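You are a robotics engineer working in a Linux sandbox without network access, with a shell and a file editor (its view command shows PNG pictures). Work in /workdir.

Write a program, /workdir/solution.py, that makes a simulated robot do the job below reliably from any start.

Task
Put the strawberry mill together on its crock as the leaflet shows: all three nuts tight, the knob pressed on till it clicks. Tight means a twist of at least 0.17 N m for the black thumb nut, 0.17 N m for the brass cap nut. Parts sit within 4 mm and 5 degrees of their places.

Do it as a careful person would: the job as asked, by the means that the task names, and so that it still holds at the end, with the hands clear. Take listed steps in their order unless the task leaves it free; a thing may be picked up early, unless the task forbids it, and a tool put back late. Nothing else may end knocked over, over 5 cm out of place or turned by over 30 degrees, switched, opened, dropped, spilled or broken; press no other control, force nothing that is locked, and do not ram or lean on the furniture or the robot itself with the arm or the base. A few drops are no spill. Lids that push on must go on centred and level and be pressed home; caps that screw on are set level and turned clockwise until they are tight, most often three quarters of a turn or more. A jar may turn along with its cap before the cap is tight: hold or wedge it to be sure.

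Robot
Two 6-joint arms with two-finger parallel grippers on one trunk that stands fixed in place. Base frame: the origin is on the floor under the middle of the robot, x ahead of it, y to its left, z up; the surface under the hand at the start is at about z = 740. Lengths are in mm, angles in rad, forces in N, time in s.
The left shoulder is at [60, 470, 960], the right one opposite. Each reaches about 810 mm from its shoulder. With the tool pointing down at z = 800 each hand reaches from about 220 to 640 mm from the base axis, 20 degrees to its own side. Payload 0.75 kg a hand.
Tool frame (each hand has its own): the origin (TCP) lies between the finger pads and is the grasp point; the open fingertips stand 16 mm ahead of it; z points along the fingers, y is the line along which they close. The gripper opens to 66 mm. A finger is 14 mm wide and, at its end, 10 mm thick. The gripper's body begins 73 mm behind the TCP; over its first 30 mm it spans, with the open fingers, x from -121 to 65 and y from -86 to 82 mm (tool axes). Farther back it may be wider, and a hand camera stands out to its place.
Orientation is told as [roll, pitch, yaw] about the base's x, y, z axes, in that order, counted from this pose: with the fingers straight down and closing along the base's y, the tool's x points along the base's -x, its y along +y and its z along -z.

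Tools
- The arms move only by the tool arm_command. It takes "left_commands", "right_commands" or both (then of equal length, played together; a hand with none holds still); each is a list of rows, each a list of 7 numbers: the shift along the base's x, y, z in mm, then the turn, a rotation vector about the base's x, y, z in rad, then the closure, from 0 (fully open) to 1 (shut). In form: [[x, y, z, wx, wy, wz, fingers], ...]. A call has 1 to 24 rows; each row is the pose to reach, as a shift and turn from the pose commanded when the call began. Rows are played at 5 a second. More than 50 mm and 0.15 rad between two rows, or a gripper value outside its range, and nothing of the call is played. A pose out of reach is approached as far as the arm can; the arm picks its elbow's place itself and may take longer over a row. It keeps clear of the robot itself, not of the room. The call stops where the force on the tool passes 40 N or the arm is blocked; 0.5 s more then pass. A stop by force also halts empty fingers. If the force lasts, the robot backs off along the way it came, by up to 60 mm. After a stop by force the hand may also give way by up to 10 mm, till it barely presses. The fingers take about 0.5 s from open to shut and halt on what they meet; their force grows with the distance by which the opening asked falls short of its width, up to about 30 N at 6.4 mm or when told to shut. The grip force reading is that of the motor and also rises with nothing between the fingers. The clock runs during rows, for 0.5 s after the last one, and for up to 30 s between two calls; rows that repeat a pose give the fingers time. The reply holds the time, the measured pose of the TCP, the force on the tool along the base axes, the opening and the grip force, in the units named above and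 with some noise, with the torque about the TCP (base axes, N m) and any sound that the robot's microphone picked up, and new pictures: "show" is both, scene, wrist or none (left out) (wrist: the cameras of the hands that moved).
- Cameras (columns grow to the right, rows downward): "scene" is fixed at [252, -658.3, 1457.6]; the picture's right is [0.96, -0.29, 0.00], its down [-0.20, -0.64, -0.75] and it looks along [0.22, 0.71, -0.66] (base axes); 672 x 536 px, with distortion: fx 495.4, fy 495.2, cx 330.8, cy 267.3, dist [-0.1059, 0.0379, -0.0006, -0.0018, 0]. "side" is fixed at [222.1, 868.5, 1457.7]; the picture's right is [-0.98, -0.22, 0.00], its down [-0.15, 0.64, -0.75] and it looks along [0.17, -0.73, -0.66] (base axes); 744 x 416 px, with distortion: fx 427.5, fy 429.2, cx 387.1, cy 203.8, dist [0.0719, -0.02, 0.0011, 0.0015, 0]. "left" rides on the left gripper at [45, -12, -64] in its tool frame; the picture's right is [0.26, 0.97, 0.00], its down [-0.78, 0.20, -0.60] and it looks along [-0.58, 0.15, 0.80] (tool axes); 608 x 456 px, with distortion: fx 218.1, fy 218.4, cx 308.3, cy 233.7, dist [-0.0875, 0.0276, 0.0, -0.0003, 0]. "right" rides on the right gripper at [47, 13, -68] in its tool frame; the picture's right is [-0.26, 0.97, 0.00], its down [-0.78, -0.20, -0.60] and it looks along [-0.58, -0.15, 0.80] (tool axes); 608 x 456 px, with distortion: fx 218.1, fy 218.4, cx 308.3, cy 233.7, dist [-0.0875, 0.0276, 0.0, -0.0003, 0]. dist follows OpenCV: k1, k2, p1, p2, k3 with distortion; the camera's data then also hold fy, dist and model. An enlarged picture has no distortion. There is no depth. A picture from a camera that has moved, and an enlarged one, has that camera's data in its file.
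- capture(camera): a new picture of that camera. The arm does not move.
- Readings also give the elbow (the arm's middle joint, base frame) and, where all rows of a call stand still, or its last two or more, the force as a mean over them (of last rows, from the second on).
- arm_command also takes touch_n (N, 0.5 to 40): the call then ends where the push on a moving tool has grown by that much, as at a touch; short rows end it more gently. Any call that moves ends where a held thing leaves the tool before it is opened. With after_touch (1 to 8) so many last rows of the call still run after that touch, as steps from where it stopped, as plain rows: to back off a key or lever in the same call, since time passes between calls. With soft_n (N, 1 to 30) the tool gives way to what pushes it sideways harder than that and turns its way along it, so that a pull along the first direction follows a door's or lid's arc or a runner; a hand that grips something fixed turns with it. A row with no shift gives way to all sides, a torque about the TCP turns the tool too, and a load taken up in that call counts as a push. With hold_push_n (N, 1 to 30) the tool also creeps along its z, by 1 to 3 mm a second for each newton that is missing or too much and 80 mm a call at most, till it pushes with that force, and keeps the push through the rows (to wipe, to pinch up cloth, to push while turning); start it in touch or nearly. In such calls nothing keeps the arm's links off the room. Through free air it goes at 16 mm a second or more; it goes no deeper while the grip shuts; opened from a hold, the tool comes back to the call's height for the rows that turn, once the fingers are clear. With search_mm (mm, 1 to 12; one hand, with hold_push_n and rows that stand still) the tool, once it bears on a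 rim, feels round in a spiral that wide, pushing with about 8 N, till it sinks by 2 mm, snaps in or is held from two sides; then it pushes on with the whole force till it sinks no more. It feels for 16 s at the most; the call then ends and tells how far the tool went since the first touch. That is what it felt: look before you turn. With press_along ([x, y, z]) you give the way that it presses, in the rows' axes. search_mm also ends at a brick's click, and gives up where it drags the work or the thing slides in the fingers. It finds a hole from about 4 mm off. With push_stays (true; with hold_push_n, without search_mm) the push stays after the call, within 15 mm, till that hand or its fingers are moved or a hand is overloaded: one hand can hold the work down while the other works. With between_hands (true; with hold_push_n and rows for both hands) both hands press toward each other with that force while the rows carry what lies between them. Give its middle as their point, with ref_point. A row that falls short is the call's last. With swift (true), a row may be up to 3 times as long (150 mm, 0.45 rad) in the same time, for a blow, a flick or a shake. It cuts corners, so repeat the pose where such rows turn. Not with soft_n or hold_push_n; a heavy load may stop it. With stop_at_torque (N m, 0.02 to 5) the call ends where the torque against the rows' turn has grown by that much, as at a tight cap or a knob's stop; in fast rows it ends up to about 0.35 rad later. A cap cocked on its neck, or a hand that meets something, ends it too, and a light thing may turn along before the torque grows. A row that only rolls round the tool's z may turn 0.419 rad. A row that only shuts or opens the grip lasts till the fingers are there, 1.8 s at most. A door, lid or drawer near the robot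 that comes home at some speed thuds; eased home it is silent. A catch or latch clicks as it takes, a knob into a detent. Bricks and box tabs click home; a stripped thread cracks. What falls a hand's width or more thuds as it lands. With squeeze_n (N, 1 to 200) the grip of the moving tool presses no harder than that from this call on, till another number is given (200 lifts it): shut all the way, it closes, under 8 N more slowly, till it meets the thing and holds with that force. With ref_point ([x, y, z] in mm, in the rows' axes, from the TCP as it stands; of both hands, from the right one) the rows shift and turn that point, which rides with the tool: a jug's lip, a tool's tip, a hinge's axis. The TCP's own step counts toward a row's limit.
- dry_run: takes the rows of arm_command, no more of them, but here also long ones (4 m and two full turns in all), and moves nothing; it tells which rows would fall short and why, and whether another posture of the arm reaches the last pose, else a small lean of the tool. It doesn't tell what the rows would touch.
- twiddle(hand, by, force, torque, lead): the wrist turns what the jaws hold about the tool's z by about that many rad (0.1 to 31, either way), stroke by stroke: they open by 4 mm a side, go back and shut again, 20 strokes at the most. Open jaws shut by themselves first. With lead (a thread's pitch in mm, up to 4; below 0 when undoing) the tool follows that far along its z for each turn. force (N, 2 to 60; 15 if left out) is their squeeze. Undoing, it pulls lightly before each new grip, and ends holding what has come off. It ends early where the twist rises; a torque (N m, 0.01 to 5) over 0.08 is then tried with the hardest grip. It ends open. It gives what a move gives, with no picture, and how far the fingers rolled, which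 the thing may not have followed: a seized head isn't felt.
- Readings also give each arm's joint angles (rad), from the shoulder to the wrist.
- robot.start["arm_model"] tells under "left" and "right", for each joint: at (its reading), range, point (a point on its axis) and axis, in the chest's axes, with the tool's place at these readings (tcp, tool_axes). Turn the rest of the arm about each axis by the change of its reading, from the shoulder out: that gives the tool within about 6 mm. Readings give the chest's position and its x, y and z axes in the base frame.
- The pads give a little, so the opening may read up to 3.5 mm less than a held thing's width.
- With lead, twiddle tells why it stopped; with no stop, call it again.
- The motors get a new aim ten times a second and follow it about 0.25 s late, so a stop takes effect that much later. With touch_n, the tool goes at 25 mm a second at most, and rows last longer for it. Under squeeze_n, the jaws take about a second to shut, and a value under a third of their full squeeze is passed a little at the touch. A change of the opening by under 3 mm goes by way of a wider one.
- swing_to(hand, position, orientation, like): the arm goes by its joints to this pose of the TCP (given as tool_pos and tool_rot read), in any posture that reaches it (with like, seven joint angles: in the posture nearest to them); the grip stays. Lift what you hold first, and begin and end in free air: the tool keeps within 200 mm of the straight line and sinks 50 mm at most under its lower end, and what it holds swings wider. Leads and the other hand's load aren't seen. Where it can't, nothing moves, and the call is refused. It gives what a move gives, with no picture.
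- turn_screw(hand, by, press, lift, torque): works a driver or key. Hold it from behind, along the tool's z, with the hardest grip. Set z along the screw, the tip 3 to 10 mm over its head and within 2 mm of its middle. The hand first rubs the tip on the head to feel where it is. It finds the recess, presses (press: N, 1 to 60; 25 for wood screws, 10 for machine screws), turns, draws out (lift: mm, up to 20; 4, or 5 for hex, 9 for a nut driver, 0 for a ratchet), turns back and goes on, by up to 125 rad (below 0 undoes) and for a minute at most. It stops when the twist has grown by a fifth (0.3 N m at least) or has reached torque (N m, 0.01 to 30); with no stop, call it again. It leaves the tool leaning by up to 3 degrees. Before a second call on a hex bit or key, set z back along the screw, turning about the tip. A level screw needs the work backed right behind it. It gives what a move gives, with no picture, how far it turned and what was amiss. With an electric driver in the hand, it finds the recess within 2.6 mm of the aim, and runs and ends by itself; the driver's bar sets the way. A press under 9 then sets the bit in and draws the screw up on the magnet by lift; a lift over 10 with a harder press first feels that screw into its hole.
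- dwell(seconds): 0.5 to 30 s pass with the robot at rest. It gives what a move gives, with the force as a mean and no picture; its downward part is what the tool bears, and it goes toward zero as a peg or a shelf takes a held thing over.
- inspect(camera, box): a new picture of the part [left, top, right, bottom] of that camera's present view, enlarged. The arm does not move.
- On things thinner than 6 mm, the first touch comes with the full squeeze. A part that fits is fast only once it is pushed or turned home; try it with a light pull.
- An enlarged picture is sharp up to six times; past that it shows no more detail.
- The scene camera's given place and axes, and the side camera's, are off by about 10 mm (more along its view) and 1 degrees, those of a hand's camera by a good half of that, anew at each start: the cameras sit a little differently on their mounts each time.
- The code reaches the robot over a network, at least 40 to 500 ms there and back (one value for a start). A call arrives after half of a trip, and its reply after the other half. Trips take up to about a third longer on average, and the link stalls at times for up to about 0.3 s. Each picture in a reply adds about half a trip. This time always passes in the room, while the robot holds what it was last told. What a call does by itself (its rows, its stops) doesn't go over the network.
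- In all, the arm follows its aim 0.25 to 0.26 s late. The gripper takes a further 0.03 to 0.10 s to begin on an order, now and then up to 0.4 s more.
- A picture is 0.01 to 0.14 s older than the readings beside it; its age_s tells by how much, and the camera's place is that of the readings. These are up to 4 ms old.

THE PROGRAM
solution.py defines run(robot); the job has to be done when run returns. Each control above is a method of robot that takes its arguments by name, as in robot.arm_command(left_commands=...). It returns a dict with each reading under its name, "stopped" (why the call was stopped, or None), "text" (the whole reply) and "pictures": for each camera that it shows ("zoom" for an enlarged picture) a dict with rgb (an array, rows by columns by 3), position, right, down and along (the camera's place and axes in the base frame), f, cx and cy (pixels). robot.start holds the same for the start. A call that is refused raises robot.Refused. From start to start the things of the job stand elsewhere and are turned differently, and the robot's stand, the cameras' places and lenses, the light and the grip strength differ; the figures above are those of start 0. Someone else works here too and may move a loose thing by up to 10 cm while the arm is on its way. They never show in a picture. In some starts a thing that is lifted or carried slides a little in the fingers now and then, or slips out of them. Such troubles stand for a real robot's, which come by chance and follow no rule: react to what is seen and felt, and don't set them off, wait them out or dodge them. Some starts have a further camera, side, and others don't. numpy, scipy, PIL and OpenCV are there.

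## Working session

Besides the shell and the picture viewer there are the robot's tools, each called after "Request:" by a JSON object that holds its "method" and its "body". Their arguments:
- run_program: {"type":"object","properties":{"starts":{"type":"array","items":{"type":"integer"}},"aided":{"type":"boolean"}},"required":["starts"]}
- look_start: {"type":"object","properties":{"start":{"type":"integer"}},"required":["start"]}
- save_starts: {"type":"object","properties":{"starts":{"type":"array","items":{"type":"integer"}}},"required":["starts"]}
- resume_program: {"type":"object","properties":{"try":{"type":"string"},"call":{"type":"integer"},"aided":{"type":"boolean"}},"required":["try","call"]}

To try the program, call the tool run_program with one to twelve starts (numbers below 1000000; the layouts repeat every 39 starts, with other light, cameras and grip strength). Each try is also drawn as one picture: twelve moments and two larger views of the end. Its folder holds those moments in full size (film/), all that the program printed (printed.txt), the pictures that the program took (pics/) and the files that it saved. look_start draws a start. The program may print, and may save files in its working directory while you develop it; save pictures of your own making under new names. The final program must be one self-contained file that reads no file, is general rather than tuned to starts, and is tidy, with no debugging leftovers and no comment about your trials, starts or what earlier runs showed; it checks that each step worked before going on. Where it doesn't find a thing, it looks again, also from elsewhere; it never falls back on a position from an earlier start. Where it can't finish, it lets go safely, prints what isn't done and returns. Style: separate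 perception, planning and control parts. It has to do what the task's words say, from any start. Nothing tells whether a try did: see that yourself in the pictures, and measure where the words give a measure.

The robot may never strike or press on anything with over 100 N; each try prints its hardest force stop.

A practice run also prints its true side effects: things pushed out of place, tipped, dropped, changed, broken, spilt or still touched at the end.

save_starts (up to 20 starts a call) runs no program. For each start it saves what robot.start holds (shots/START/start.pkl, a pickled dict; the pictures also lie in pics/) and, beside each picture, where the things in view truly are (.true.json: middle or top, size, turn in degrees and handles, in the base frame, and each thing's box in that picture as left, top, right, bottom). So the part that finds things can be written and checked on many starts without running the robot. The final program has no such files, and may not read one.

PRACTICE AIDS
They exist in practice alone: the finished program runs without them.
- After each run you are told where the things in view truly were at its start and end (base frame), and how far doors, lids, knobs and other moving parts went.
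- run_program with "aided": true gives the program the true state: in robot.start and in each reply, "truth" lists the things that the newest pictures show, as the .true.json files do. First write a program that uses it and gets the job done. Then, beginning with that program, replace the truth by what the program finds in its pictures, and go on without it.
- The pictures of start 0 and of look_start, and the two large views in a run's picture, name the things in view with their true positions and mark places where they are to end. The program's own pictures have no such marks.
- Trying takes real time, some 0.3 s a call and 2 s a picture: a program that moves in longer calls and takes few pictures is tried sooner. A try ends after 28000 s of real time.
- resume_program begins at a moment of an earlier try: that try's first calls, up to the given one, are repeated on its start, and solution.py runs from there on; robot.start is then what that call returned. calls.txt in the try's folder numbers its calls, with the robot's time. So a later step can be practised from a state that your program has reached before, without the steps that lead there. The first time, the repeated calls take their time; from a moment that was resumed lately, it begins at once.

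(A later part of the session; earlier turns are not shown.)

```bash
cd /workdir; cat src/20_fit.py src/25_map.py
```

```text
# =============================================================================
# Perception
# =============================================================================

class Picture:
    """One camera picture, with the pose at which the camera is taken to be."""

    def __init__(self, data, frame=None):
        self.rgb = np.asarray(data['rgb'])
        self.height, self.width = self.rgb.shape[:2]
        self.focal = np.array([data['f'], data.get('fy', data['f'])], float)
        self.centre = np.array([data['cx'], data['cy']], float)
        self.distortion = np.array(data['dist'], float) if 'dist' in data else None
        axes = np.column_stack([data['right'], data['down'], data['along']])
        self.told = pose(data['position'], Rotation.from_matrix(axes).as_matrix())
        self.frame = self.told if frame is None else frame
        self._tones = {}

    @property
    def eye(self):
        return self.frame[:3, 3]

    def project(self, points):
        """Pixels of points; those behind the camera land far outside the picture."""
        local = (np.asarray(points, float) - self.eye) @ self.frame[:3, :3]
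        depth = local[..., 2]
        x, y = local[..., 0] / np.maximum(depth, 1e-3), local[..., 1] / np.maximum(depth, 1e-3)
        if self.distortion is not None:
            k1, k2, p1, p2 = self.distortion[:4]
            r2 = np.minimum(x * x + y * y, 4.0)
            gain = 1 + k1 * r2 + k2 * r2 * r2
            x, y = (x * gain + 2 * p1 * x * y + p2 * (r2 + 2 * x * x),
                    y * gain + p1 * (r2 + 2 * y * y) + 2 * p2 * x * y)
        pixels = np.stack([x, y], -1) * self.focal + self.centre
        return np.where(depth[..., None] > 1, np.clip(pixels, -1e4, 1e4), -1e4)

    def rays(self, pixels):
        flat = (np.asarray(pixels, float).reshape(-1, 1, 2) - self.centre) / self.focal
        if self.distortion is not None:
            flat = cv2.undistortPointsIter(flat, np.eye(3), self.distortion, None, None,
                                           (cv2.TERM_CRITERIA_COUNT, 30, 0))
        flat = flat.reshape(-1, 2)
        return unit(np.c_[flat, np.ones(len(flat))] @ self.frame[:3, :3].T)

    def shows(self, pixels, margin=2):
        return ((pixels >= margin) & (pixels <= (self.width - 1 - margin, self.height - 1 - margin))).all(-1)

    def pixels_per_mm(self, point):
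        return self.focal[0] / max((point - self.eye) @ self.frame[:3, 2], 20.0)

    def tones(self, blur):
        """Brightness and two colour contrasts, on a scale that is fair to dark things."""
        if blur not in self._tones:
            r, g, b = cv2.split(np.log(cv2.GaussianBlur(self.rgb.astype(np.float32), (0, 0), blur) + 30))
            self._tones[blur] = cv2.merge([(r + g + b) / 3, 0.9 * (r - b), 0.9 * (r - g)])
        return self._tones[blur]

    def sample(self, image, pixels):
        pixels = pixels.astype(np.float32)
        return cv2.remap(image, pixels[..., 0], pixels[..., 1], cv2.INTER_LINEAR, borderMode=cv2.BORDER_REPLICATE)


class Body:
    """A shape at a pose."""

    def __init__(self, shape, frame):
        self.shape, self.frame = shape, frame

    def hides(self, points, eye):
        back = inverse(self.frame)
        return self.shape.hides(carry(back, points), carry(back, eye))

    def distances(self, points, most):
        """How far the points are from the surface, up to a limit."""
        tree, local = self.shape.surface(), carry(inverse(self.frame), points)
        near = np.all((local > tree.mins - most) & (local < tree.maxes + most), axis=1)
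        found = np.full(len(points), float(most))
        found[near] = np.minimum(tree.query(local[near], distance_upper_bound=most)[0], most)
        return found

    def moved(self, move):
        return Body(self.shape, move @ self.frame)

    @property
    def middle(self):
        return carry(self.frame, self.shape.middle)


def visible_edges(picture, bodies, blockers=(), limit=500):
    """Samples of the bodies' edges that the picture should show."""
    found = []
    for body in bodies:
        rows = body.shape.edges_from(carry(inverse(body.frame), picture.eye))
        found.append(np.c_[carry(body.frame, rows[:, :3]), rows[:, 3:6] @ body.frame[:3, :3].T, rows[:, 6:]])
    found = np.vstack(found)
    found = found[picture.shows(picture.project(found[:, :3]), 3)]
    found = found[np.abs(np.sum(unit(found[:, :3] - picture.eye) * found[:, 3:6], 1)) < 0.97]
    found = thinned(found, 2 * limit)
    for body in [*blockers, *bodies]:
        found = found[~body.hides(found[:, :3], picture.eye)]
    return thinned(found, limit)


def thinned(rows, limit):
    return rows if len(rows) <= limit else rows[np.linspace(0, len(rows) - 1, limit).astype(int)]


def pixel_normals(picture, edges):
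    pixels = picture.project(edges[:, :3])
    along = unit(picture.project(edges[:, :3] + 0.1 * edges[:, 3:6]) - pixels)
    return pixels, np.c_[-along[:, 1], along[:, 0]]


def edge_jacobian(picture, edges, centre):
    """How far each edge moves across itself in the picture with a shift and a turn about centre."""
    pixels, normals = pixel_normals(picture, edges)
    gradient = np.column_stack([np.sum((picture.project(edges[:, :3] + 0.05 * axis) - pixels) * normals, 1) / 0.05
                                for axis in np.eye(3)])
    return np.c_[gradient, np.cross(edges[:, :3] - centre, gradient)]


def vagueness(picture, bodies, blockers):
    """How ill a picture would tell where the ends of the mill's ears are, in mm."""
    edges, centre = visible_edges(picture, bodies, blockers, 2000), bodies[0].middle
    jacobian = edge_jacobian(picture, edges, centre)
    spread = np.linalg.inv(jacobian.T @ jacobian / 10 + loosely(5, 1 * DEG, 3 * DEG))
    return float(np.sqrt(np.diag(spread) @ (1, 1, 1, 0, 0, STUD_X ** 2)))


EDGE_HALF = 0.035


def agreement(change, cues):
    """1 where a change of colour goes the cue's way, 0 where it goes against it."""
    return np.clip(0.6 + np.sum(change * cues, -1) / 0.06, 0, 1) + 0.3 * ~np.any(cues, axis=-1)


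def edges_across(picture, pixels, normals, cues, reach, blur, most=6):
    """Edges met along each normal: their offsets in pixels and their clearness from 0 to 1."""
    step = max(0.5, blur / 2)
    count = int(reach / step) + 3
    offsets = np.arange(-count, count + 1) * step
    line = pixels[:, None] + offsets[None, :, None] * normals[:, None]
    aside = np.c_[normals[:, 1], -normals[:, 0]][:, None] * 1.6 * blur
    left, middle, right = (picture.sample(picture.tones(blur), line + k * aside) for k in (-1, 0, 1))
    change = np.gradient((left + middle + right) / 3, step, axis=1) * blur * 2.5
    slope = np.linalg.norm(change, axis=2)
    askew = np.linalg.norm(right - left, axis=2) / 3.2 * 2.5
    a, b, c = slope[:, :-2], slope[:, 1:-1], slope[:, 2:]
    strength = np.maximum(b - 1.5 * askew[:, 1:-1], 0)
    clearness = strength ** 2 / (strength ** 2 + EDGE_HALF ** 2) * (0.7 + 0.3 * strength / (strength + 0.2))
    clearness *= agreement(change[:, 1:-1], cue_vectors(cues)[:, None])
    clearness *= (b >= a) & (b > c) & picture.shows(line[:, 1:-1], 1)
    place = offsets[1:-1] + step * 0.5 * (a - c) / np.minimum(a - 2 * b + c, -1e-9) * (clearness > 0)
    best = np.argsort(-clearness, axis=1)[:, :most]
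    return np.take_along_axis(place, best, 1), np.take_along_axis(clearness, best, 1)


class EdgeEvidence:
    """The edges found in one picture near the predicted edges of some bodies."""

    def __init__(self, picture, bodies, blockers, centre, reach_mm, limit):
        edges = visible_edges(picture, bodies, blockers, limit)
        self.points, self.weights, self.count = edges[:, :3], edges[:, 6], len(edges)
        if self.count < 8:
            return
        depth = np.maximum((self.points - picture.eye) @ picture.frame[:3, 2], 20)
        self.scale = picture.focal[0] / depth
        reach = float(np.clip(reach_mm * np.median(self.scale), 3, 60))
        blur = 0.8 if reach < 9 else 1.3 if reach < 22 else 2.2
        pixels, normals = pixel_normals(picture, edges)
        self.offsets, self.clearness = edges_across(picture, pixels, normals, edges[:, 7], reach, blur)
        self.jacobian = edge_jacobian(picture, edges, centre)

    def pull(self, move, spread_mm):
        """For a trial move: each sample's miss in pixels, its support and its spread in pixels."""
        spread = np.maximum(spread_mm * self.scale, 0.7)
        miss = self.offsets - (self.jacobian @ move)[:, None]
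        near = self.clearness * np.exp(-0.5 * (miss / spread[:, None]) ** 2)
        total = near.sum(1)
        return (near * miss).sum(1) / (total + 1e-9), near.max(1), spread


class Fit:
    """The outcome of fitting: the move that was found and how well the edges agree."""

    def __init__(self, move, score, count, information, centre):
        self.move, self.score, self.count = move, score, count
        self.information, self.centre = information, centre


def refine(views, bodies, centre, prior, reach, finest=0.15, limit=400, start=None):
    """Move the bodies together till their edges lie on the pictures' edges.

    views holds (picture, blocking bodies); prior is the 6 x 6 information matrix
    of the move, a shift and a turn about centre.
    """
    total = np.zeros(6) if start is None else np.array(start, float)
    reaches = [reach]
    while reaches[-1] > 5 * finest:
        reaches.append(reaches[-1] / 2.2)
    score, count, information = 0.0, 0, prior
    for reach in reaches + reaches[-1:]:
        move = move_about(centre, total)
        moved = [b.moved(move) for b in bodies]
        evidence = [EdgeEvidence(p, moved, blockers, centre + total[:3], reach, limit) for p, blockers in views]
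        evidence = [e for e in evidence if e.count >= 8]
        if not evidence:
            return Fit(move, 0.0, 0, 0 * prior, centre)
        step = np.zeros(6)
        for spread in np.geomspace(reach / 2, max(reach / 4.5, finest), 7):
            information, push = prior.copy(), -prior @ (total + step)
            for e in evidence:
                miss, support, pixels = e.pull(step, spread)
                weight = e.weights * support / (support + 0.15) / pixels ** 2 * min(1.0, 80 / e.count)
                information += e.jacobian.T @ (e.jacobian * weight[:, None])
                push += e.jacobian.T @ (weight * miss)
            step += np.linalg.solve(information, push)
        total = np.r_[total[:3] + step[:3], turn_of(turn(step[3:]) @ turn(total[3:]))]
        count = sum(e.count for e in evidence)
        score = (sum(e.weights @ e.pull(step, 1.5 * finest)[1] for e in evidence)
                 / sum(e.weights.sum() for e in evidence))
    return Fit(move_about(centre, total), float(score), count, information - prior, centre + total[:3])


def loosely(shift, tilt, yaw=None, axis=UP):
    """Information matrix for a move of about this shift, tilt of the axis and turn about it."""
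    along = np.outer(axis, axis)
    information = np.zeros((6, 6))
    information[:3, :3] = np.diag(np.ones(3) / np.square(shift))
    information[3:, 3:] = (np.eye(3) - along) / tilt ** 2 + along / (yaw or tilt) ** 2
    return information


class EdgeMaps:
    """How well each pixel of a shrunk picture suits an edge of a given cue and direction."""

    def __init__(self, picture, shrink, span):
        tones = picture.tones(0.8)
        if shrink > 1:
            tones = cv2.resize(tones, None, fx=1 / shrink, fy=1 / shrink, interpolation=cv2.INTER_AREA)
        self.gx, self.gy = (cv2.Sobel(tones, cv2.CV_32F, *order) / 4 for order in ((1, 0), (0, 1)))
        xx, yy, xy = (self.gx * self.gx).sum(2), (self.gy * self.gy).sum(2), (self.gx * self.gy).sum(2)
        energy = np.hypot(xx - yy, 2 * xy)
        self.angle = 0.5 * np.arctan2(2 * xy, xx - yy)
        self.clearness = energy / (energy + (2.2 * EDGE_HALF) ** 2)
        self.span, self.made = span, {}

    def windows(self, cue, direction):
        """Indexed by row and column, the square of the map around that pixel."""
        key = (abs(cue), (direction + 8 * (cue < 0)) % (16 if cue else 8))
        if key not in self.made:
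            angle = key[1] * np.pi / 8
            match = self.clearness * np.exp(-0.5 * (wrap(self.angle - angle, np.pi) / (14 * DEG)) ** 2)
            match = match * agreement(self.gx * np.cos(angle) + self.gy * np.sin(angle), CUES[key[0]])
            wide = cv2.dilate(match.astype(np.float32), np.ones((3, 3), np.uint8))
            wide = cv2.GaussianBlur(wide, (0, 0), 1.0) - cv2.blur(wide, (21, 21)) * 0.5
            self.made[key] = np.lib.stride_tricks.sliding_window_view(
                np.pad(wide, (self.span, self.span + 2)), (2 * self.span + 1,) * 2)
        return self.made[key]


def spaced(limit, step, period=None):
    """Values from -limit to limit, or right round if that covers the period."""
    if period and 2 * limit >= period:
        count = int(np.ceil(period / step))
        return wrap(np.arange(count) * period / count, period)
    count = int(limit / step + 0.6)
    return np.arange(-count, count + 1) * step


class Doubt:
    """How far a thing may be from where it is expected: across and along the view, tilted and turned."""

    def __init__(self, shift, depth=3.0, tilt=0.4 * DEG, yaw=3 * DEG, pivot=None):
        self.shift, self.depth, self.tilt, self.yaw, self.pivot = shift, depth, tilt, yaw, pivot


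def trial_moves(picture, bodies, blockers, centre, doubt, size, grain):
    """The turns and depths worth trying, each with the edges that would then be seen."""
    axis, sight = bodies[0].frame[:3, 2], centre - picture.eye
    step = 2.5 * grain / size
    tilts = [(a, b, 0) for a, b in itertools.product(spaced(doubt.tilt, 2 * step), repeat=2)
             if np.hypot(a, b) < doubt.tilt + step]
    shown, edges = None, None
    for yaw in spaced(doubt.yaw, step, bodies[0].shape.period) if bodies[0].shape.period else [0]:
        if shown is None or abs(yaw - shown) > 12 * DEG:
            shown, move = yaw, move_about(centre, np.r_[0, 0, 0, axis * yaw])
            edges = visible_edges(picture, [b.moved(move) for b in bodies], blockers, 140)
        for tilt, depth in itertools.product(tilts, spaced(doubt.depth, step * norm(sight))):
            lean = move_about(centre, np.r_[unit(sight) * depth, bodies[0].frame[:3, :3] @ tilt])
            rest = lean @ move_about(centre, np.r_[0, 0, 0, axis * (yaw - shown)])
            if len(edges) >= 12:
                yield rest @ move, np.c_[carry(rest, edges[:, :3]), edges[:, 3:6] @ rest[:3, :3].T, edges[:, 6:]]


def search(picture, trials, centre, reach, grain, keep):
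    """Slide each trial's edges across the picture; give the moves that match best."""
    shrink = max(1, int(grain * picture.pixels_per_mm(centre)))
    span = int(np.ceil(reach * picture.pixels_per_mm(centre) / shrink))
    maps = EdgeMaps(picture, shrink, span)
    middle, found = picture.project(centre), []
    for move, edges in trials:
        pixels, normals = pixel_normals(picture, edges)
        directions = np.round(np.arctan2(normals[:, 1], normals[:, 0]) / (np.pi / 8)).astype(int)
        scores = np.zeros((2 * span + 1,) * 2, np.float32)
        for k in np.flatnonzero(picture.shows(pixels)):
            column, row = ((pixels[k] + 0.5) / shrink).astype(int)
            scores += np.float32(edges[k, 6]) * maps.windows(int(edges[k, 7]), directions[k])[row, column]
        scores /= edges[:, 6].sum()
        peaks = np.argwhere(scores == cv2.dilate(scores, np.ones((5, 5), np.uint8)))
        found += [(scores[v, u], u, v, move) for v, u in peaks[np.argsort(-scores[tuple(peaks.T)])[:2]]]
    moves = []
    for _, u, v, move in sorted(found, key=lambda f: -f[0])[:keep]:
        ray = picture.rays(middle + shrink * np.array([u - span, v - span]))[0]
        moves.append(turned_about(move, picture.eye, turn_between(centre - picture.eye, ray)))
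    return moves


def locate(picture, bodies, blockers, doubt):
    """Find some bodies, as one rigid whole, near where they are expected."""
    points = np.vstack([carry(b.frame, b.shape.edges[:, :3]) for b in bodies])
    shown = points[picture.shows(picture.project(points))]
    axis = bodies[0].frame[:3, 2]
    centre = bodies[0].middle if doubt.pivot is None else doubt.pivot
    if doubt.yaw < 10 * DEG and bodies[0].shape.period and len(shown):
        centre = shown.mean(0)
    best = Fit(np.eye(4), 0.0, 0, np.zeros((6, 6)), centre)
    if len(shown) < 12 or not picture.shows(picture.project(centre), -picture.width):
        return best
    size = np.sqrt(np.mean(np.sum((shown - centre) ** 2, 1))) * 1.2
    pixel = 1 / picture.pixels_per_mm(centre)
    grain = max(np.clip(size / 45, 0.4, 1.6), pixel, doubt.shift / 40, size * doubt.tilt / 14)
    prior = loosely(doubt.shift, doubt.tilt / 2, doubt.yaw / 2, axis)
    sight = unit(centre - picture.eye)
    prior[:3, :3] += np.outer(sight, sight) * ((2 / doubt.depth) ** 2 - doubt.shift ** -2.0)
    trials = trial_moves(picture, bodies, blockers, centre, doubt, size, grain)
    for move in search(picture, trials, centre, doubt.shift, grain, 8 if doubt.tilt > 10 * DEG else 4):
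        start = np.r_[carry(move, centre) - centre, turn_of(move)]
        if doubt.yaw > 10 * DEG or doubt.tilt > 10 * DEG:
            lead = move_about(centre, np.r_[0, 0, 0, start[3:] if doubt.tilt > 10 * DEG else axis * (start[3:] @ axis)])
            start = difference(lead, move, centre)
        else:
            lead = np.eye(4)
        fit = refine([(picture, blockers)], [b.moved(lead) for b in bodies], centre, prior,
                     2.5 * grain, max(0.12, 0.4 * pixel), start=start)
        fit.move = fit.move @ lead
        best = max(best, fit, key=lambda f: f.score)
    return best


TABLE = 740.0
# How a part shows from above: its colour, the inner and outer radius of a ring, the height of its upper side,
# and how much of the ring it fills.
LOOKS = dict(crock=('cream', 0, 69, 90, 0.6), hopper=('grey', 45, 68, 45, 0.8), bar=('red', 0, 100, 20, 0.16),
             sieve=('steel', 0, 44, 6, 0.9), paddle=('black', 0, 42, 14, 0.6), crank=('steel', 0, 24, 14, 0.45),
             knob=('red', 0, 12, 24, 0.9), cap=('brass', 0, 12, 12, 0.8), nut=('black', 0, 13, 12, 0.7))


def inside(edges, points):
    """How far some points lie within a convex outline, given by its line equations."""
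    return np.min(-points[..., :2] @ edges[:, :2].T - edges[:, 2], axis=-1)


def ramp(value, low, high):
    return np.clip((value - low) / (high - low), 0, 1).astype(np.float32)


def colour_shares(picture):
    """For each colour that matters, how far each pixel has it.  Wood and trays are the measure."""
    r, g, b = cv2.split(np.log(cv2.GaussianBlur(picture.rgb.astype(np.float32), (0, 0), 0.8) + 8))
    warmth, redness, yellowness, light = r - b, r - g, 2 * g - r - b, (r + g + b) / 3
    top = (warmth > 0.32) & (warmth < 0.8) & (redness < 0.35) & picture.free
    top = top if top.sum() > 2000 else picture.free
    warmth, light = warmth / np.median(warmth[top]), light - np.median(light[top])
    yellowness -= np.percentile(yellowness[top], 15)
    grey = ramp(warmth, 0.65, 0.3) * ramp(redness, -0.2, -0.1) * ramp(redness, 0.4, 0.2)
    warm = ramp(warmth, 0.6, 0.8) * ramp(redness, 0.5, 0.35)
    dark = ramp(light, -0.2, -0.7)
    return dict(grey=grey, steel=grey * (1 - 0.7 * dark), black=grey * (0.3 + 0.7 * dark), red=ramp(redness, 0.35, 0.7),
                cream=ramp(warmth, 0.85, 0.65) * ramp(warmth, 0.05, 0.3) * ramp(light, -0.9, -0.5),
                brass=ramp(g - b, 0.65, 1.0), yellow=warm * ramp(yellowness, 0.07, 0.15), top=warm)


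def finger_mask(pictures):
    """The pixels that are dark in all of a hand's pictures: its own open fingers."""
    lightest = np.max([cv2.cvtColor(p.rgb, cv2.COLOR_RGB2GRAY) for p in pictures], axis=0)
    return (lightest < 0.45 * np.median(lightest[:len(lightest) // 3])).astype(np.uint8)


def silhouette(picture, body):
    """The pixels that a body covers, taken as convex."""
    mask = np.zeros(picture.rgb.shape[:2], np.uint8)
    points = carry(body.frame, body.shape.cloud(max(4.0, 5 * body.shape.spacing)))
    points = points[unit(points - picture.eye) @ picture.frame[:3, 2] > 0.4]
    if len(points) > 3:
        cv2.fillConvexPoly(mask, cv2.convexHull(picture.project(points).round().astype(np.int32)), 1)
    return cv2.dilate(mask, np.ones((7, 7), np.uint8)) > 0


class TopView:
    """The table as seen from straight above, pieced together from pictures of the hands' cameras."""
    CELL = 2.5
    GRID = np.stack(np.meshgrid(np.arange(150, 950, CELL), np.arange(-700, 750, CELL), indexing='ij'), -1)

    def __init__(self, pictures):
        self.pictures = pictures

    def share(self, colour, height, known=()):
        """How much of a colour each cell shows at some height over the table, and whether it is seen at all."""
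        points = np.dstack([self.GRID, np.full(self.GRID.shape[:2], TABLE + height)])
        total, weights = np.zeros((2, *self.GRID.shape[:2]), np.float32)
        for picture in self.pictures:
            free = picture.free & ~np.any([silhouette(picture, body) for body in known], axis=0)
            pixels = picture.project(points)
            weight = picture.shows(pixels) * picture.sample(free.astype(np.float32), pixels)
            weight *= np.maximum(-unit(points - picture.eye)[..., 2], 0) ** 10
            total += weight * picture.sample(colour_shares(picture)[colour], pixels)
            weights += weight
        return total / (weights + 1e-9), weights > 0.002

    def patches(self, colour, height, least_area):
        """The corners of each large patch of a colour, the largest first."""
        share, seen = self.share(colour, height)
        mask = cv2.morphologyEx(((share > 0.5) & seen).astype(np.uint8), cv2.MORPH_OPEN, np.ones((3, 3), np.uint8))
        outlines = [self.GRID[o[:, 0, 1], o[:, 0, 0]].astype(np.float32)
                    for o in cv2.findContours(mask, cv2.RETR_EXTERNAL, cv2.CHAIN_APPROX_NONE)[0]]
        return sorted((o for o in outlines if cv2.contourArea(o) > least_area), key=cv2.contourArea, reverse=True)

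    def table(self):
        """The edges of the table top, as line equations."""
        return ConvexHull(np.vstack(self.patches('top', 0, 2e4))).equations

    def best_match(self, signs, probes, places, yaws):
        """The pose at which some probes (x, y, weight) agree best with a map of values from -1 to 1."""
        best = []
        for yaw in yaws:
            cells = (places[:, None] + probes[:, :2] @ about_z(yaw)[:2, :2].T - self.GRID[0, 0]) / self.CELL
            scores = ndimage.map_coordinates(signs, cells.transpose(2, 0, 1), order=1) @ probes[:, 2]
            best.append((scores.max(), standing(*places[scores.argmax()], TABLE, yaw)))
        return max(best, key=lambda found: found[0])[1]

    def trays(self):
        """The poses of the trays, told by their yellow edges on the wood."""
        share, seen = self.share('yellow', 9)
        yellow, found = np.where(seen, 2 * share - 1, 0), {}
        edge = np.vstack([np.linspace(a, (-a[1], a[0]), 24) for a in rectangle(-1, 1, -1, 1)])
        probes = np.vstack([np.c_[edge * (TRAY_HALF + out), np.full(len(edge), np.sign(-out))] for out in (-8, -3, 3, 8)])
        for outline in self.patches('yellow', 9, 2e4)[::-1]:
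            corners = cv2.boxPoints(cv2.minAreaRect(outline))
            side = max(corners[1] - corners[0], corners[2] - corners[1], key=norm)
            places = corners.mean(0) + list(itertools.product(spaced(16, 1), repeat=2))
            tray = self.best_match(yellow, probes, places, wrap(bearing(side), np.pi) + spaced(4 * DEG, 0.4 * DEG))
            found['left tray' if tray[1, 3] > 0 else 'right tray'] = tray
        return found

    def leaflet(self, known):
        """The pose of the leaflet's board, told by its pale foot on the wood."""
        share, seen = self.share('top', 3, known)
        wood = np.where(seen, 2 * share - 1, 0)
        probes = np.array([(x, y, np.sign(-x)) for x in (-20, -6, 6, 20) for y in range(-200, 201, 20)]
                          + [(x, y, 2) for x in (6, 20) for y in (-235, -220, 220, 235)], float)
        return self.best_match(wood, probes, self.GRID[150:300:2, 160:400:4].reshape(-1, 2), spaced(20 * DEG, 2 * DEG))

    def candidates(self, name, known, table, lift=0.0):
        """Places that look like a part, the likeliest first; known bodies are left out of the pictures."""
        colour, inner, radius, height, fill = LOOKS[name.split()[-1]]
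        top, seen = self.share('top', height + lift, known)
        widest = (1.5 * radius + 15) / self.CELL
        far_from_top = ndimage.distance_transform_edt(np.pad((top < 0.7) & seen, 60, constant_values=True)) > widest
        on_table = ndimage.distance_transform_edt(~far_from_top)[60:-60, 60:-60] > widest
        on_table &= inside(table, self.GRID) > 0
        share, seen = self.share(colour, height + lift, known)
        seen = (seen & on_table).astype(np.float32)
        span = np.arange(-int(radius / 2 + 6), int(radius / 2 + 6) + 1) * self.CELL
        away = np.hypot(*np.meshgrid(span, span))
        means = []
        for kernel, least in (((away >= inner) & (away < radius), 0.8), ((away > radius + 4) & (away < 1.25 * radius + 13), 0.3)):
            kernel = kernel.astype(np.float32) / kernel.sum()
            means.append(cv2.filter2D(share * seen, -1, kernel) / np.maximum(cv2.filter2D(seen, -1, kernel), least))
        response = (means[0] - 0.8 * means[1]) / fill * on_table
        peaks = (response == ndimage.maximum_filter(response, int(max(radius, 20) / self.CELL) * 2 + 1)) & (response > 0.2)
        print('candidates', name, np.sort(response[peaks])[::-1][:3], self.GRID[peaks][np.argsort(-response[peaks])][:3].tolist(), file=LOG)  #dev
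        return [np.r_[place, TABLE] for place in self.GRID[peaks][np.argsort(-response[peaks])]]
```

```bash
cd /workdir; cat src/50_arm.py src/60_skills.py
```

```text
# =============================================================================
# Control
# =============================================================================

class Setback(Exception):
    """A step did not go as planned."""


STIFFNESS = np.array([43, 265, 227, 10.4, 37, 10.4])        # of the joints, N m per rad
DROOP = np.array([0, 22, 11, 0, 0, 0]) * 1e-3               # how far each joint hangs below its aim
LEAST_STEP = np.array([0.3, 1.5, 1.5, 0.6, 0.3, 0.8]) * 1e-3
FAST, SLOW = dict(step=120, sweep=0.4, swift=True), dict(step=18, sweep=0.06)     # paces at which the hand rolls
TOUCH = 13.0            # an upward force that the joints' friction does not explain


class Friction:
    """How far each joint's aim must lead for it to move, learnt by a Kalman filter as the arm moves."""
    USUAL = np.array([4.5, 13, 5, 2.5, 1.5, 4.5]) * 1e-3
    SCATTER = np.array([0.8, 3, 4, 1, 4, 1]) * 1e-3

    def __init__(self):
        self.band = self.USUAL.copy()
        self.lead = np.zeros(6)
        self.doubt = np.array([np.diag([0.01, band / 3]) ** 2 for band in self.band])

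    def forget(self):
        self.lead = np.zeros(6)
        self.doubt[:, 0, 0] += 0.02 ** 2

    def learn(self, last_leg, travel):
        """Take in a move through free air."""
        self.doubt[:, 0, 0] += (0.1 * self.SCATTER + 8 * travel * self.SCATTER) ** 2
        self.doubt[:, 1, 1] += (0.02 * self.band) ** 2
        for k in range(6):
            slid = abs(last_leg[k]) > 1.5 * self.SCATTER[k]
            if slid or abs(self.lead[k]) > self.band[k]:
                way = np.array([1, np.sign(last_leg[k] if slid else self.lead[k])])
                gain = self.doubt[k] @ way / (way @ self.doubt[k] @ way + self.SCATTER[k] ** 2)
                offset, wider = gain * (self.lead[k] - way[1] * self.band[k])
                self.lead[k] -= offset
                self.band[k] = np.clip(self.band[k] + wider, 0.4 * self.USUAL[k], 2.2 * self.USUAL[k])
                self.doubt[k] -= np.outer(gain, way @ self.doubt[k])


class Link:
    """The robot, and its latest readings."""

    def __init__(self, robot):
        self.robot = robot
        self.readings = dict(robot.start)
        self.clicked = False    # whether a catch was heard since this was last cleared

    def call(self, control, **arguments):
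        try:
            reply = getattr(self.robot, control)(**arguments)
        except self.robot.Refused as refusal:
            raise Setback(f'the robot refused a move ({refusal})') from refusal
        self.readings.update(reply)
        heard = str(reply.get('heard'))
        self.clicked = self.clicked or 'click' in heard or 'snap' in heard
        return reply


class Arm:
    """One arm, moved joint by joint so that friction and softness are allowed for."""

    def __init__(self, link, side):
        self.link, self.side = link, side
        start = link.robot.start
        chest = pose(start['chest position'], Rotation.from_matrix(np.transpose(start['chest axes'])).as_matrix())
        self.chain = Chain(start['arm_model'][side], chest)
        self.calibration = Calibration(self.chain)
        self.lens = Picture(start['pictures'][side])
        self.calibration.note_mount(self.read_tool, self.lens.told)
        self.shoulder = self.chain.shoulder
        self.friction = Friction()
        self.idle_torques = [0.11]          # what rolling the open hand has taken, in N m
        self.closure = 0.0
        self.clear_view = None              # the pixels that the open fingers leave free
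        self.held, self.grip = None, None   # the part in the fingers, and its pose in the tool's frame
        self.joints = self.reading('joint angles')[self.chain.used]
        self.take_readings()

    def reading(self, name):
        return np.array(self.link.readings[f'{self.side}_{name}'])

    @property
    def read_tool(self):
        return pose(self.reading('tool_pos'), Rotation.from_euler('xyz', self.reading('tool_rot')).as_matrix() @ FINGERS_DOWN)

    @property
    def tool(self):
        return self.calibration.tool(self.joints)

    @property
    def gap(self):
        return float(self.reading('finger_gap'))

    @property
    def load(self):
        """The pose of the held part."""
        return self.tool @ self.grip

    @property
    def roll(self):
        """The last joint's angle, counted anticlockwise as the hand's camera sees it."""
        return float(self.chain.roll_sign * self.joints[5])

    @property
    def twist(self):
        """The clockwise torque that the upright hand gives beyond its wrist's friction, in N m."""
        return float(self.reading('ft_torque')[2] - np.median(self.idle_torques))

    def take_readings(self, read_tool=None):
        coarse = self.reading('joint angles')[self.chain.used]
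        exact = self.chain.solve(self.read_tool if read_tool is None else read_tool, coarse)
        joints = coarse if exact is None else exact
        self.friction.lead = self.friction.lead + self.joints - joints
        self.joints = joints

    def lens_at(self, tool):
        """The hand's camera at a pose of the tool, to tell what it would see."""
        self.lens.frame = tool @ self.calibration.mount
        return self.lens

    def photograph(self, points=None):
        """A picture from the hand's camera, enlarged to some points if they are given."""
        if points is None:
            picture = Picture(self.link.call('capture', camera=self.side)['pictures'][self.side])
        else:
            size = np.array([self.lens.width, self.lens.height])
            pixels = np.clip(self.lens_at(self.tool).project(points), 0, size)
            half = np.maximum(np.ptp(pixels, axis=0) / 2 + 6, size / 12)
            middle = np.clip((pixels.min(0) + pixels.max(0)) / 2, size / 12, size - size / 12)
            box = [int(v) for v in np.r_[np.maximum(middle - half, 0), np.minimum(middle + half, size)]]
            picture = Picture(self.link.call('inspect', camera=self.side, box=box)['pictures']['zoom'])
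        self.calibration.note_mount(self.read_tool, picture.told)
        self.take_readings(picture.told @ inverse(self.calibration.told_mount))
        picture.side, picture.joints, picture.frame = self.side, self.joints, self.tool @ self.calibration.mount
        return picture

    def send(self, changes, free=True, step=40.0, sweep=0.135, **options):
        """Change the joints' aims by each of the given amounts in turn; True unless the robot stopped.

        A row moves the tool by step mm and turns it by sweep at the most, and the motion starts and ends gently.
        """
        start, before = self.joints - DROOP + self.friction.lead, self.joints
        corners = start + np.vstack([np.zeros(6), changes])
        path = np.vstack([corners[:1]] + [np.linspace(a, b, int(np.abs(a - b).max() / 0.05) + 2)[1:]
                                          for a, b in zip(corners, corners[1:])])
        frames = [self.chain.forward(joints)[0] for joints in path]
        legs = [difference(a, b, a[:3, 3]) for a, b in zip(frames, frames[1:])]
        covered = np.cumsum([0] + [max(norm(d[:3]), norm(d[3:]) * step / sweep, 1e-6) for d in legs])
        marks = [0.0]
        while marks[-1] < covered[-1]:
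            marks.append(marks[-1] + min(step, 10 + 0.8 * marks[-1], 1.5 + 0.55 * (covered[-1] - marks[-1])))
        aims = [self.chain.forward(np.array([np.interp(mark, covered, column) for column in path.T]))[0] for mark in marks]
        for first in range(0, len(aims) - 1, 24):
            base = aims[first]
            rows = [[*map(float, difference(base, aim, base[:3, 3])), self.closure] for aim in aims[first + 1:first + 25]]
            reply = self.link.call('arm_command', **{f'{self.side}_commands': rows}, **options)
            if reply['stopped']:
                break
        self.take_readings()
        moved = self.joints - before
        self.friction.lead = self.friction.lead + changes[-1]
        if reply['stopped']:
            self.friction.forget()
            if self.held and 'left the tool' in reply['stopped']:
                raise Setback(f'the {self.held} slipped out of the fingers')
        elif free:
            self.friction.learn(moved if len(changes) == 1 else moved - changes[-2] + np.sign(moved) * self.friction.band,
                                np.abs(moved[:5]).max())
        return not reply['stopped']

    def follow(self, waypoints, force=None, **options):
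        """Go through some joint readings, with the aims leading by the friction's band and by a force at the end."""
        changes, last = [], self.joints
        for joints in waypoints:
            effort = np.zeros(6) if force is None or joints is not waypoints[-1] else self.lead_for(force)
            way = joints - last + effort
            lead = np.sign(way) * self.friction.band * (np.abs(way) > LEAST_STEP)
            changes.append(joints - self.joints + effort + lead - self.friction.lead)
            last = joints
        return self.send(changes, **options)

    def line(self, goal, start=None):
        """Joint readings along the straight way to a tool pose, or None."""
        tool, joints = (self.tool, self.joints) if start is None else (start, self.calibration.joints_for(start))
        waypoints = []
        way = difference(tool, goal, tool[:3, 3])
        count = int(max(norm(way[:3]) / 30, norm(way[3:]) / 0.12)) + 1
        for k in range(count):
            joints = self.calibration.joints_for(move_about(tool[:3, 3], way * (k + 1) / count) @ tool, joints)
            if joints is None or np.any(np.abs(joints - self.chain.limits.mean(1)) > np.ptp(self.chain.limits, axis=1) / 2):
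                return None
            waypoints.append(joints)
        return waypoints

    def glide(self, goal, **options):
        waypoints = self.line(goal)
        return waypoints is not None and self.follow(waypoints, **options)

    def settle(self, goal, point=(0, 0, 12.0), within=0.4, height=1.5, tries=8):
        """Bring the tool to a pose, and a point that rides with it very near its place.

        The big joints stick, so the wrist alone makes up the last millimetres.
        """
        wrist = (0, 0, -WRIST_TO_TCP)
        for _ in range(tries):
            tool = self.tool
            centre = carry(tool, point)
            error = difference(tool, goal, centre)
            if norm(carry(goal, wrist)[:2] - carry(tool, wrist)[:2]) > 2.5 + within or abs(error[2]) > height:
                if not self.glide(goal, step=15) or self.reading('contact_force')[2] > TOUCH:
                    raise Setback('the hand cannot get to its place')
            elif norm(error[:2]) > within or abs(error[5]) > 0.2 * DEG + within / 100:
                weights = np.array([1, 1, 0.2, 10, 10, 100])
                jacobian = self.chain.jacobian(self.joints, centre)[:, 3:] * weights[:, None]
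                change = np.linalg.solve(jacobian.T @ jacobian + 10 ** 2 * np.eye(3), jacobian.T @ (error * weights))
                self.follow([self.joints + np.r_[0, 0, 0, change]])
            else:
                return True
        return False

    def lead_for(self, force):
        """How far the aims must run ahead of the joints for the tool to push with a force."""
        return self.chain.jacobian(self.joints, self.tool[:3, 3])[:3].T @ force / 1000 / STIFFNESS

    def ease(self):
        """Stop pushing on whatever the tool touches."""
        return self.follow([self.joints], free=False, step=10)

    def roll_by(self, angle, **options):
        """Turn the last joint's aim alone; whatever push the other joints give stays."""
        done = self.send([np.eye(6)[5] * self.chain.roll_sign * angle], free=False, **options)
        if done and self.closure < 1 and abs(angle) > 1:
            self.idle_torques.append(abs(self.reading('ft_torque')[2]))
        return done

    def roll_to(self, angle, **options):
        return self.roll_by(angle - self.roll - self.chain.roll_sign * self.friction.lead[5], **options)

    def swing(self, joints):
        """Let the robot take the arm to some joint readings, even through the straight wrist."""
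        tool, like = self.chain.forward(joints)[0], self.reading('joint angles')
        like[self.chain.used] = joints
        angles = Rotation.from_matrix(tool[:3, :3] @ FINGERS_DOWN).as_euler('xyz')
        reply = self.link.call('swing_to', hand=self.side, position=tool[:3, 3].tolist(), orientation=angles.tolist(),
                               like=like.tolist())
        self.take_readings()
        self.friction.forget()
        return not reply['stopped']

    def set_gap(self, gap, **options):
        self.closure = float(np.clip(1 - gap / FULL_GAP, 0, 1))
        self.send([np.zeros(6)], free=False, **options)


# =============================================================================
# Skills: moving, looking and holding
# =============================================================================

GOOD_FIT, POOR_FIT = 0.45, 0.28
# How far a part may have moved in the fingers: on its way, and since a look a moment ago.
SLIDE, SLIGHT_SLIDE = Doubt(4, 3, 5 * DEG, 5 * DEG), Doubt(3, 2, 2 * DEG, 2 * DEG)


def levelled(name, frame):
    """The pose of a part with a slight tilt taken out, about the same middle."""
    if tilt_of(frame) > (5 if name in ('crank', 'bar', 'hopper') else 8) * DEG:
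        return frame
    return turned_about(frame, carry(frame, SHAPES[name].middle), turn_between(frame[:3, 2], UP))


class Workshop:
    """The two arms in their world, and the skills that all steps share."""

    def __init__(self, robot):
        self.link = Link(robot)
        self.arms = [Arm(self.link, side) for side in ('left', 'right')]
        self.world = World()
        self.planner = Planner(self.world, self.arms)
        self.mill = ['crock']   # the parts that have been put together
        self.missing = {}       # parts that are not where they were, with the last place at which they were seen
        self.latest = None      # the last part that a hand went for, and the station

    def other(self, arm):
        return self.arms[arm is self.arms[0]]

    def travel(self, arm, goal):
        if arm.shoulder[1] * (goal[1, 3] - arm.shoulder[1] / 2) < 0:
            self.park(self.other(arm))
        waypoints = self.planner.route(arm, goal)
        if waypoints is None:
            raise Setback('there is no free way for the hand')
        for joints in waypoints:
            if not arm.follow([joints]):
                raise Setback('the hand met something on its way')

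    def park(self, arm):
        outward = 0.1 * np.sign(arm.shoulder[1])
        rest = pose(arm.shoulder + 260 * heading(outward) + 50 * UP, pointing(outward, 0.1))
        if arm.joints[4] < 0:
            joints = arm.calibration.joints_for(rest)
            arm.follow([joints * (1, 1, 1, 0, 0, 0) - (0, 0, 0, 0, 0.4, 0)])
            arm.swing(joints)
        if norm(arm.tool[:3, 3] - rest[:3, 3]) > 40:
            self.travel(arm, rest)

    def sight(self, arm, bodies, doubt, blockers=(), picture=None):
        """Take a close picture of some bodies and find them in it."""
        if picture is None:
            points = np.vstack([carry(b.frame, b.shape.edges[::5, :3]) for b in bodies])
            if doubt.yaw > 1 and bodies[0].shape.period:
                middle = bodies[0].middle if doubt.pivot is None else doubt.pivot
                points = np.vstack([(points - middle) @ about_z(k) + middle for k in range(6)])
            picture = arm.photograph(np.vstack([points + way for way in np.vstack([np.eye(3), -np.eye(3)]) * doubt.shift]))
        fit = locate(picture, bodies, fingers_at(arm.tool, arm.gap) + list(blockers), doubt)
        fit.picture = picture
        return fit

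    def in_view(self, arm, *without):
        """What may hide something from an arm's camera, apart from its fingers."""
        held = [Body(SHAPES[arm.held], arm.load)] if arm.held else []
        return held + [self.world.things[name] for name in self.mill if name not in without and name in self.world.things]

    def lose(self, name):
        self.missing[name] = self.world.frame(name)[:3, 3]
        raise Setback(f'the {name} is not where it was')

    def mill_in_view(self, arm):
        """The mill's large parts, which tell its pose, and what may hide them."""
        names = [name for name in self.mill if name in ('hopper', 'bar')] or ['crock']
        return [self.world.things[name] for name in names], self.in_view(arm, *names)

    def look_at_mill(self, arm, doubt):
        """Bring the mill's pose up to date, from aside if a held part is in the way."""
        if arm.held:
            bodies, blockers = self.mill_in_view(arm)
            arm.glide(self.planner.vantage(arm, bodies, blockers[1:]), step=20)
        bodies, blockers = self.mill_in_view(arm)
        fit = self.sight(arm, bodies, doubt, blockers)
        if fit.score < POOR_FIT + 0.05:
            fit = max(fit, self.sight(arm, bodies, Doubt(25, 8, 1.5 * DEG, 12 * DEG), blockers), key=lambda f: f.score)
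        if fit.score < POOR_FIT:
            self.lose('crock')
        self.world.move(self.mill, fit.move)

    def glance_at_mill(self, arm):
        """Correct the mill's place by what little of it shows from here."""
        bodies, blockers = self.mill_in_view(arm)
        fit = self.sight(arm, bodies, Doubt(3, 2, 0.7 * DEG, 0.1 * DEG), blockers)
        if fit.score > POOR_FIT + 0.05 and fit.count > 100:
            self.world.move(self.mill, fit.move)

    def close_in(self, name, grasp, station):
        """Bring the open fingers round a part, steering by pictures."""
        arm, self.latest = station.arm, (name, station)
        self.park(self.other(arm))
        arm.set_gap(station.opening)
        self.travel(arm, station.above)
        for doubt, back in ((Doubt(14, 7, 3 * DEG, 6 * DEG), 14), (Doubt(4, 3, 1.5 * DEG, 2 * DEG), 0)):
            if name == 'crock':
                self.look_at_mill(arm, doubt)
            else:
                part = self.world.things[name]
                fit = self.sight(arm, [part], doubt, self.in_view(arm))
                as_expected = norm(carry(fit.move, part.middle) - part.middle) < 4 and norm(turn_of(fit.move)) < 4 * DEG
                if fit.score < (POOR_FIT - 0.06 if as_expected else GOOD_FIT - 0.07 if back else POOR_FIT):
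                    self.lose(name)
                self.world.put(name, levelled(name, fit.move @ self.world.frame(name)))
            goal = self.world.frame(name) @ grasp.tool @ pose((0, 0, -back))
            arm.settle(goal, within=1.5 if back else 0.8, height=3 if back else 1.0)
            log('at', back, (difference(arm.tool, goal, goal[:3, 3]) * SIX).round(1))  #dev
        if norm(carry(arm.tool, (0, 0, 12)) - carry(goal, (0, 0, 12))) > 3:
            raise Setback(f'the fingers do not get round the {name}')
        arm.set_gap(0)
        log('shut', arm.gap, grasp.width)  #dev
        if not -4.5 < arm.gap - grasp.width < (2.0 if name == 'crock' else 1.0):
            arm.set_gap(station.opening)
            arm.glide(station.above, step=15)
            self.lose(name)

    def pick(self, transfer):
        arm, name = transfer.arm, transfer.name
        self.close_in(name, transfer.grasp, transfer.pick)
        arm.held, arm.grip = name, inverse(arm.tool) @ self.world.things.pop(name).frame
        arm.glide(shifted(arm.tool, 25 * UP), step=15)
        self.check_grip(arm, SLIDE)

    def check_grip(self, arm, doubt):
        """See how the held part sits in the fingers."""
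        tool, held = arm.tool, Body(SHAPES[arm.held], arm.load)
        blockers = self.in_view(arm)[1:] if arm.held in ('sieve', 'paddle') else []
        if arm.gap > 2 and len(visible_edges(arm.lens_at(tool), [held], blockers + fingers_at(tool, arm.gap))) < 60:
            return
        fit = self.sight(arm, [held], doubt, blockers)
        if fit.score < 0.4:
            wide = self.sight(arm, [held], Doubt(15, 10, 20 * DEG, 8 * DEG), blockers)
            fit = wide if wide.score > max(fit.score + 0.05, POOR_FIT + 0.05) else fit
        if fit.score < POOR_FIT - 0.04 or arm.gap < 2:
            raise Setback(f'the {arm.held} is not in the fingers')
        arm.grip = inverse(arm.tool) @ fit.move @ tool @ arm.grip
        log('grip', arm.gap, arm.grip[:3, 3], (arm.load[:2, 2] / DEG).round(1))  #dev

    def height(self, arm, seat):
        """How far the held part is above its seat."""
        return float((inverse(seat) @ arm.load)[2, 3])

    def hover(self, arm, seat, height, within):
        arm.settle(seat @ pose((0, 0, height)) @ inverse(arm.grip), arm.grip[:3, 3], within)
        log('hover', err(arm, seat))  #dev

    def lower(self, arm, seat, force=3.0, step=5.0, depth=6.0):
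        """Lower the held part towards its seat till it rests on something; give its height."""
        pressing = False
        while True:
            before = self.height(arm, seat)
            goal = seat @ pose((0, 0, before - (1.5 if pressing else step))) @ inverse(arm.grip)
            arm.glide(goal, step=8, free=False, force=-force * UP if pressing else None)
            height = self.height(arm, seat)
            log('down', pressing, err(arm, seat), arm.reading('contact_force').round())  #dev
            if (pressing and before - height < 0.7) or height < -depth:
                return height
            pressing = before - height < step / 2

    def set_down(self, arm, goal, opening):
        self.travel(arm, shifted(goal, SET_DOWN_RISE * UP) @ inverse(arm.grip))
        self.check_grip(arm, SLIDE)
        arm.glide(shifted(goal, 5 * UP) @ inverse(arm.grip), step=12)
        self.lower(arm, goal, 1.5)
        self.release(arm, opening, levelled(arm.held, arm.load))

    def release(self, arm, opening, frame):
        arm.ease()
        self.world.put(arm.held, frame)
        arm.held = None
        arm.set_gap(opening)
        arm.glide(shifted(arm.tool, 12 * UP) @ pose((0, 0, -20)), step=15)

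    def withdraw(self, arm):
        """Take a hand away from whatever it is near or grips."""
        arm.ease()
        if arm.closure == 1:
            arm.set_gap(arm.gap + 16)
        if arm.joints[4] < 0:
            for back in (100, 50):
                if arm.glide(shifted(arm.tool @ pose((0, 0, -back)), 0.4 * back * UP), step=20):
                    break
            self.park(arm)
        elif arm.tool[2, 3] < TABLE + 220:
            arm.glide(shifted(arm.tool, 15 * UP) @ pose((0, 0, -25)), step=15)

    def put_away(self, arm):
        """Put a held part down in a free place, or note that it has left the fingers."""
        name = arm.held
        arm.set_gap(0)
        if arm.gap < 2:
            self.missing[name], arm.held = arm.load[:3, 3], None
            return
        arm.ease()
        arm.glide(shifted(arm.tool, 30 * UP), step=12)
        with contextlib.suppress(Setback):
            self.check_grip(arm, SLIDE)
        crock, doubt = self.world.frame('crock')[:3, 3], 100 * ('crock' in self.missing)
        goal, opening = self.planner.resting_place(arm, [crock + doubt * heading(k * np.pi / 4) for k in range(8)])
        self.travel(arm, shifted(goal, 35 * UP) @ inverse(arm.grip))
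        self.lower(arm, goal, 1.5)
        self.release(arm, opening, levelled(name, arm.load))

    def shift(self, transfer):
        """Move a part to another place on the table."""
        log('shift', transfer.name, transfer.arm.side, transfer.cost, transfer.goal[:3, 3])  #dev
        self.pick(transfer)
        self.set_down(transfer.arm, transfer.goal, transfer.place.opening)

    def drag(self, plan):
        """Drag the crock, with what is on it, by one of its ears."""
        arm = plan.arm
        self.close_in('crock', plan.grasp, plan.pick)
        start, hold = self.world.frame('crock'), arm.tool
        way = difference(start, plan.goal, start[:3, 3]) * (1, 1, 0, 0, 0, 1)
        count = int(max(norm(way[:2]) / 20, abs(way[5]) / 0.1)) + 1
        for share in [*np.linspace(0, 1, count + 1)[1:], 1, 1]:
            joints = arm.calibration.joints_for(move_about(start[:3, 3], share * way) @ hold, arm.joints)
            if joints is None or not arm.send([joints - arm.joints], free=False, step=10) or arm.gap < 35:
                break
            log('drag', share, (difference(arm.tool, move_about(start[:3, 3], share * way) @ hold, arm.tool[:3, 3]) * SIX).round(1), arm.gap)  #dev
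        arm.ease()
        end = arm.tool @ inverse(hold) @ start
        self.world.move(self.mill, standing(*end[:2, 3], start[2, 3], yaw_of(end)) @ inverse(start))
        arm.set_gap(FULL_GAP)
        arm.glide(arm.tool @ pose((0, 0, -50)), step=20)
        self.look_at_mill(arm, Doubt(25, 5, 1.5 * DEG, 20 * DEG))
```

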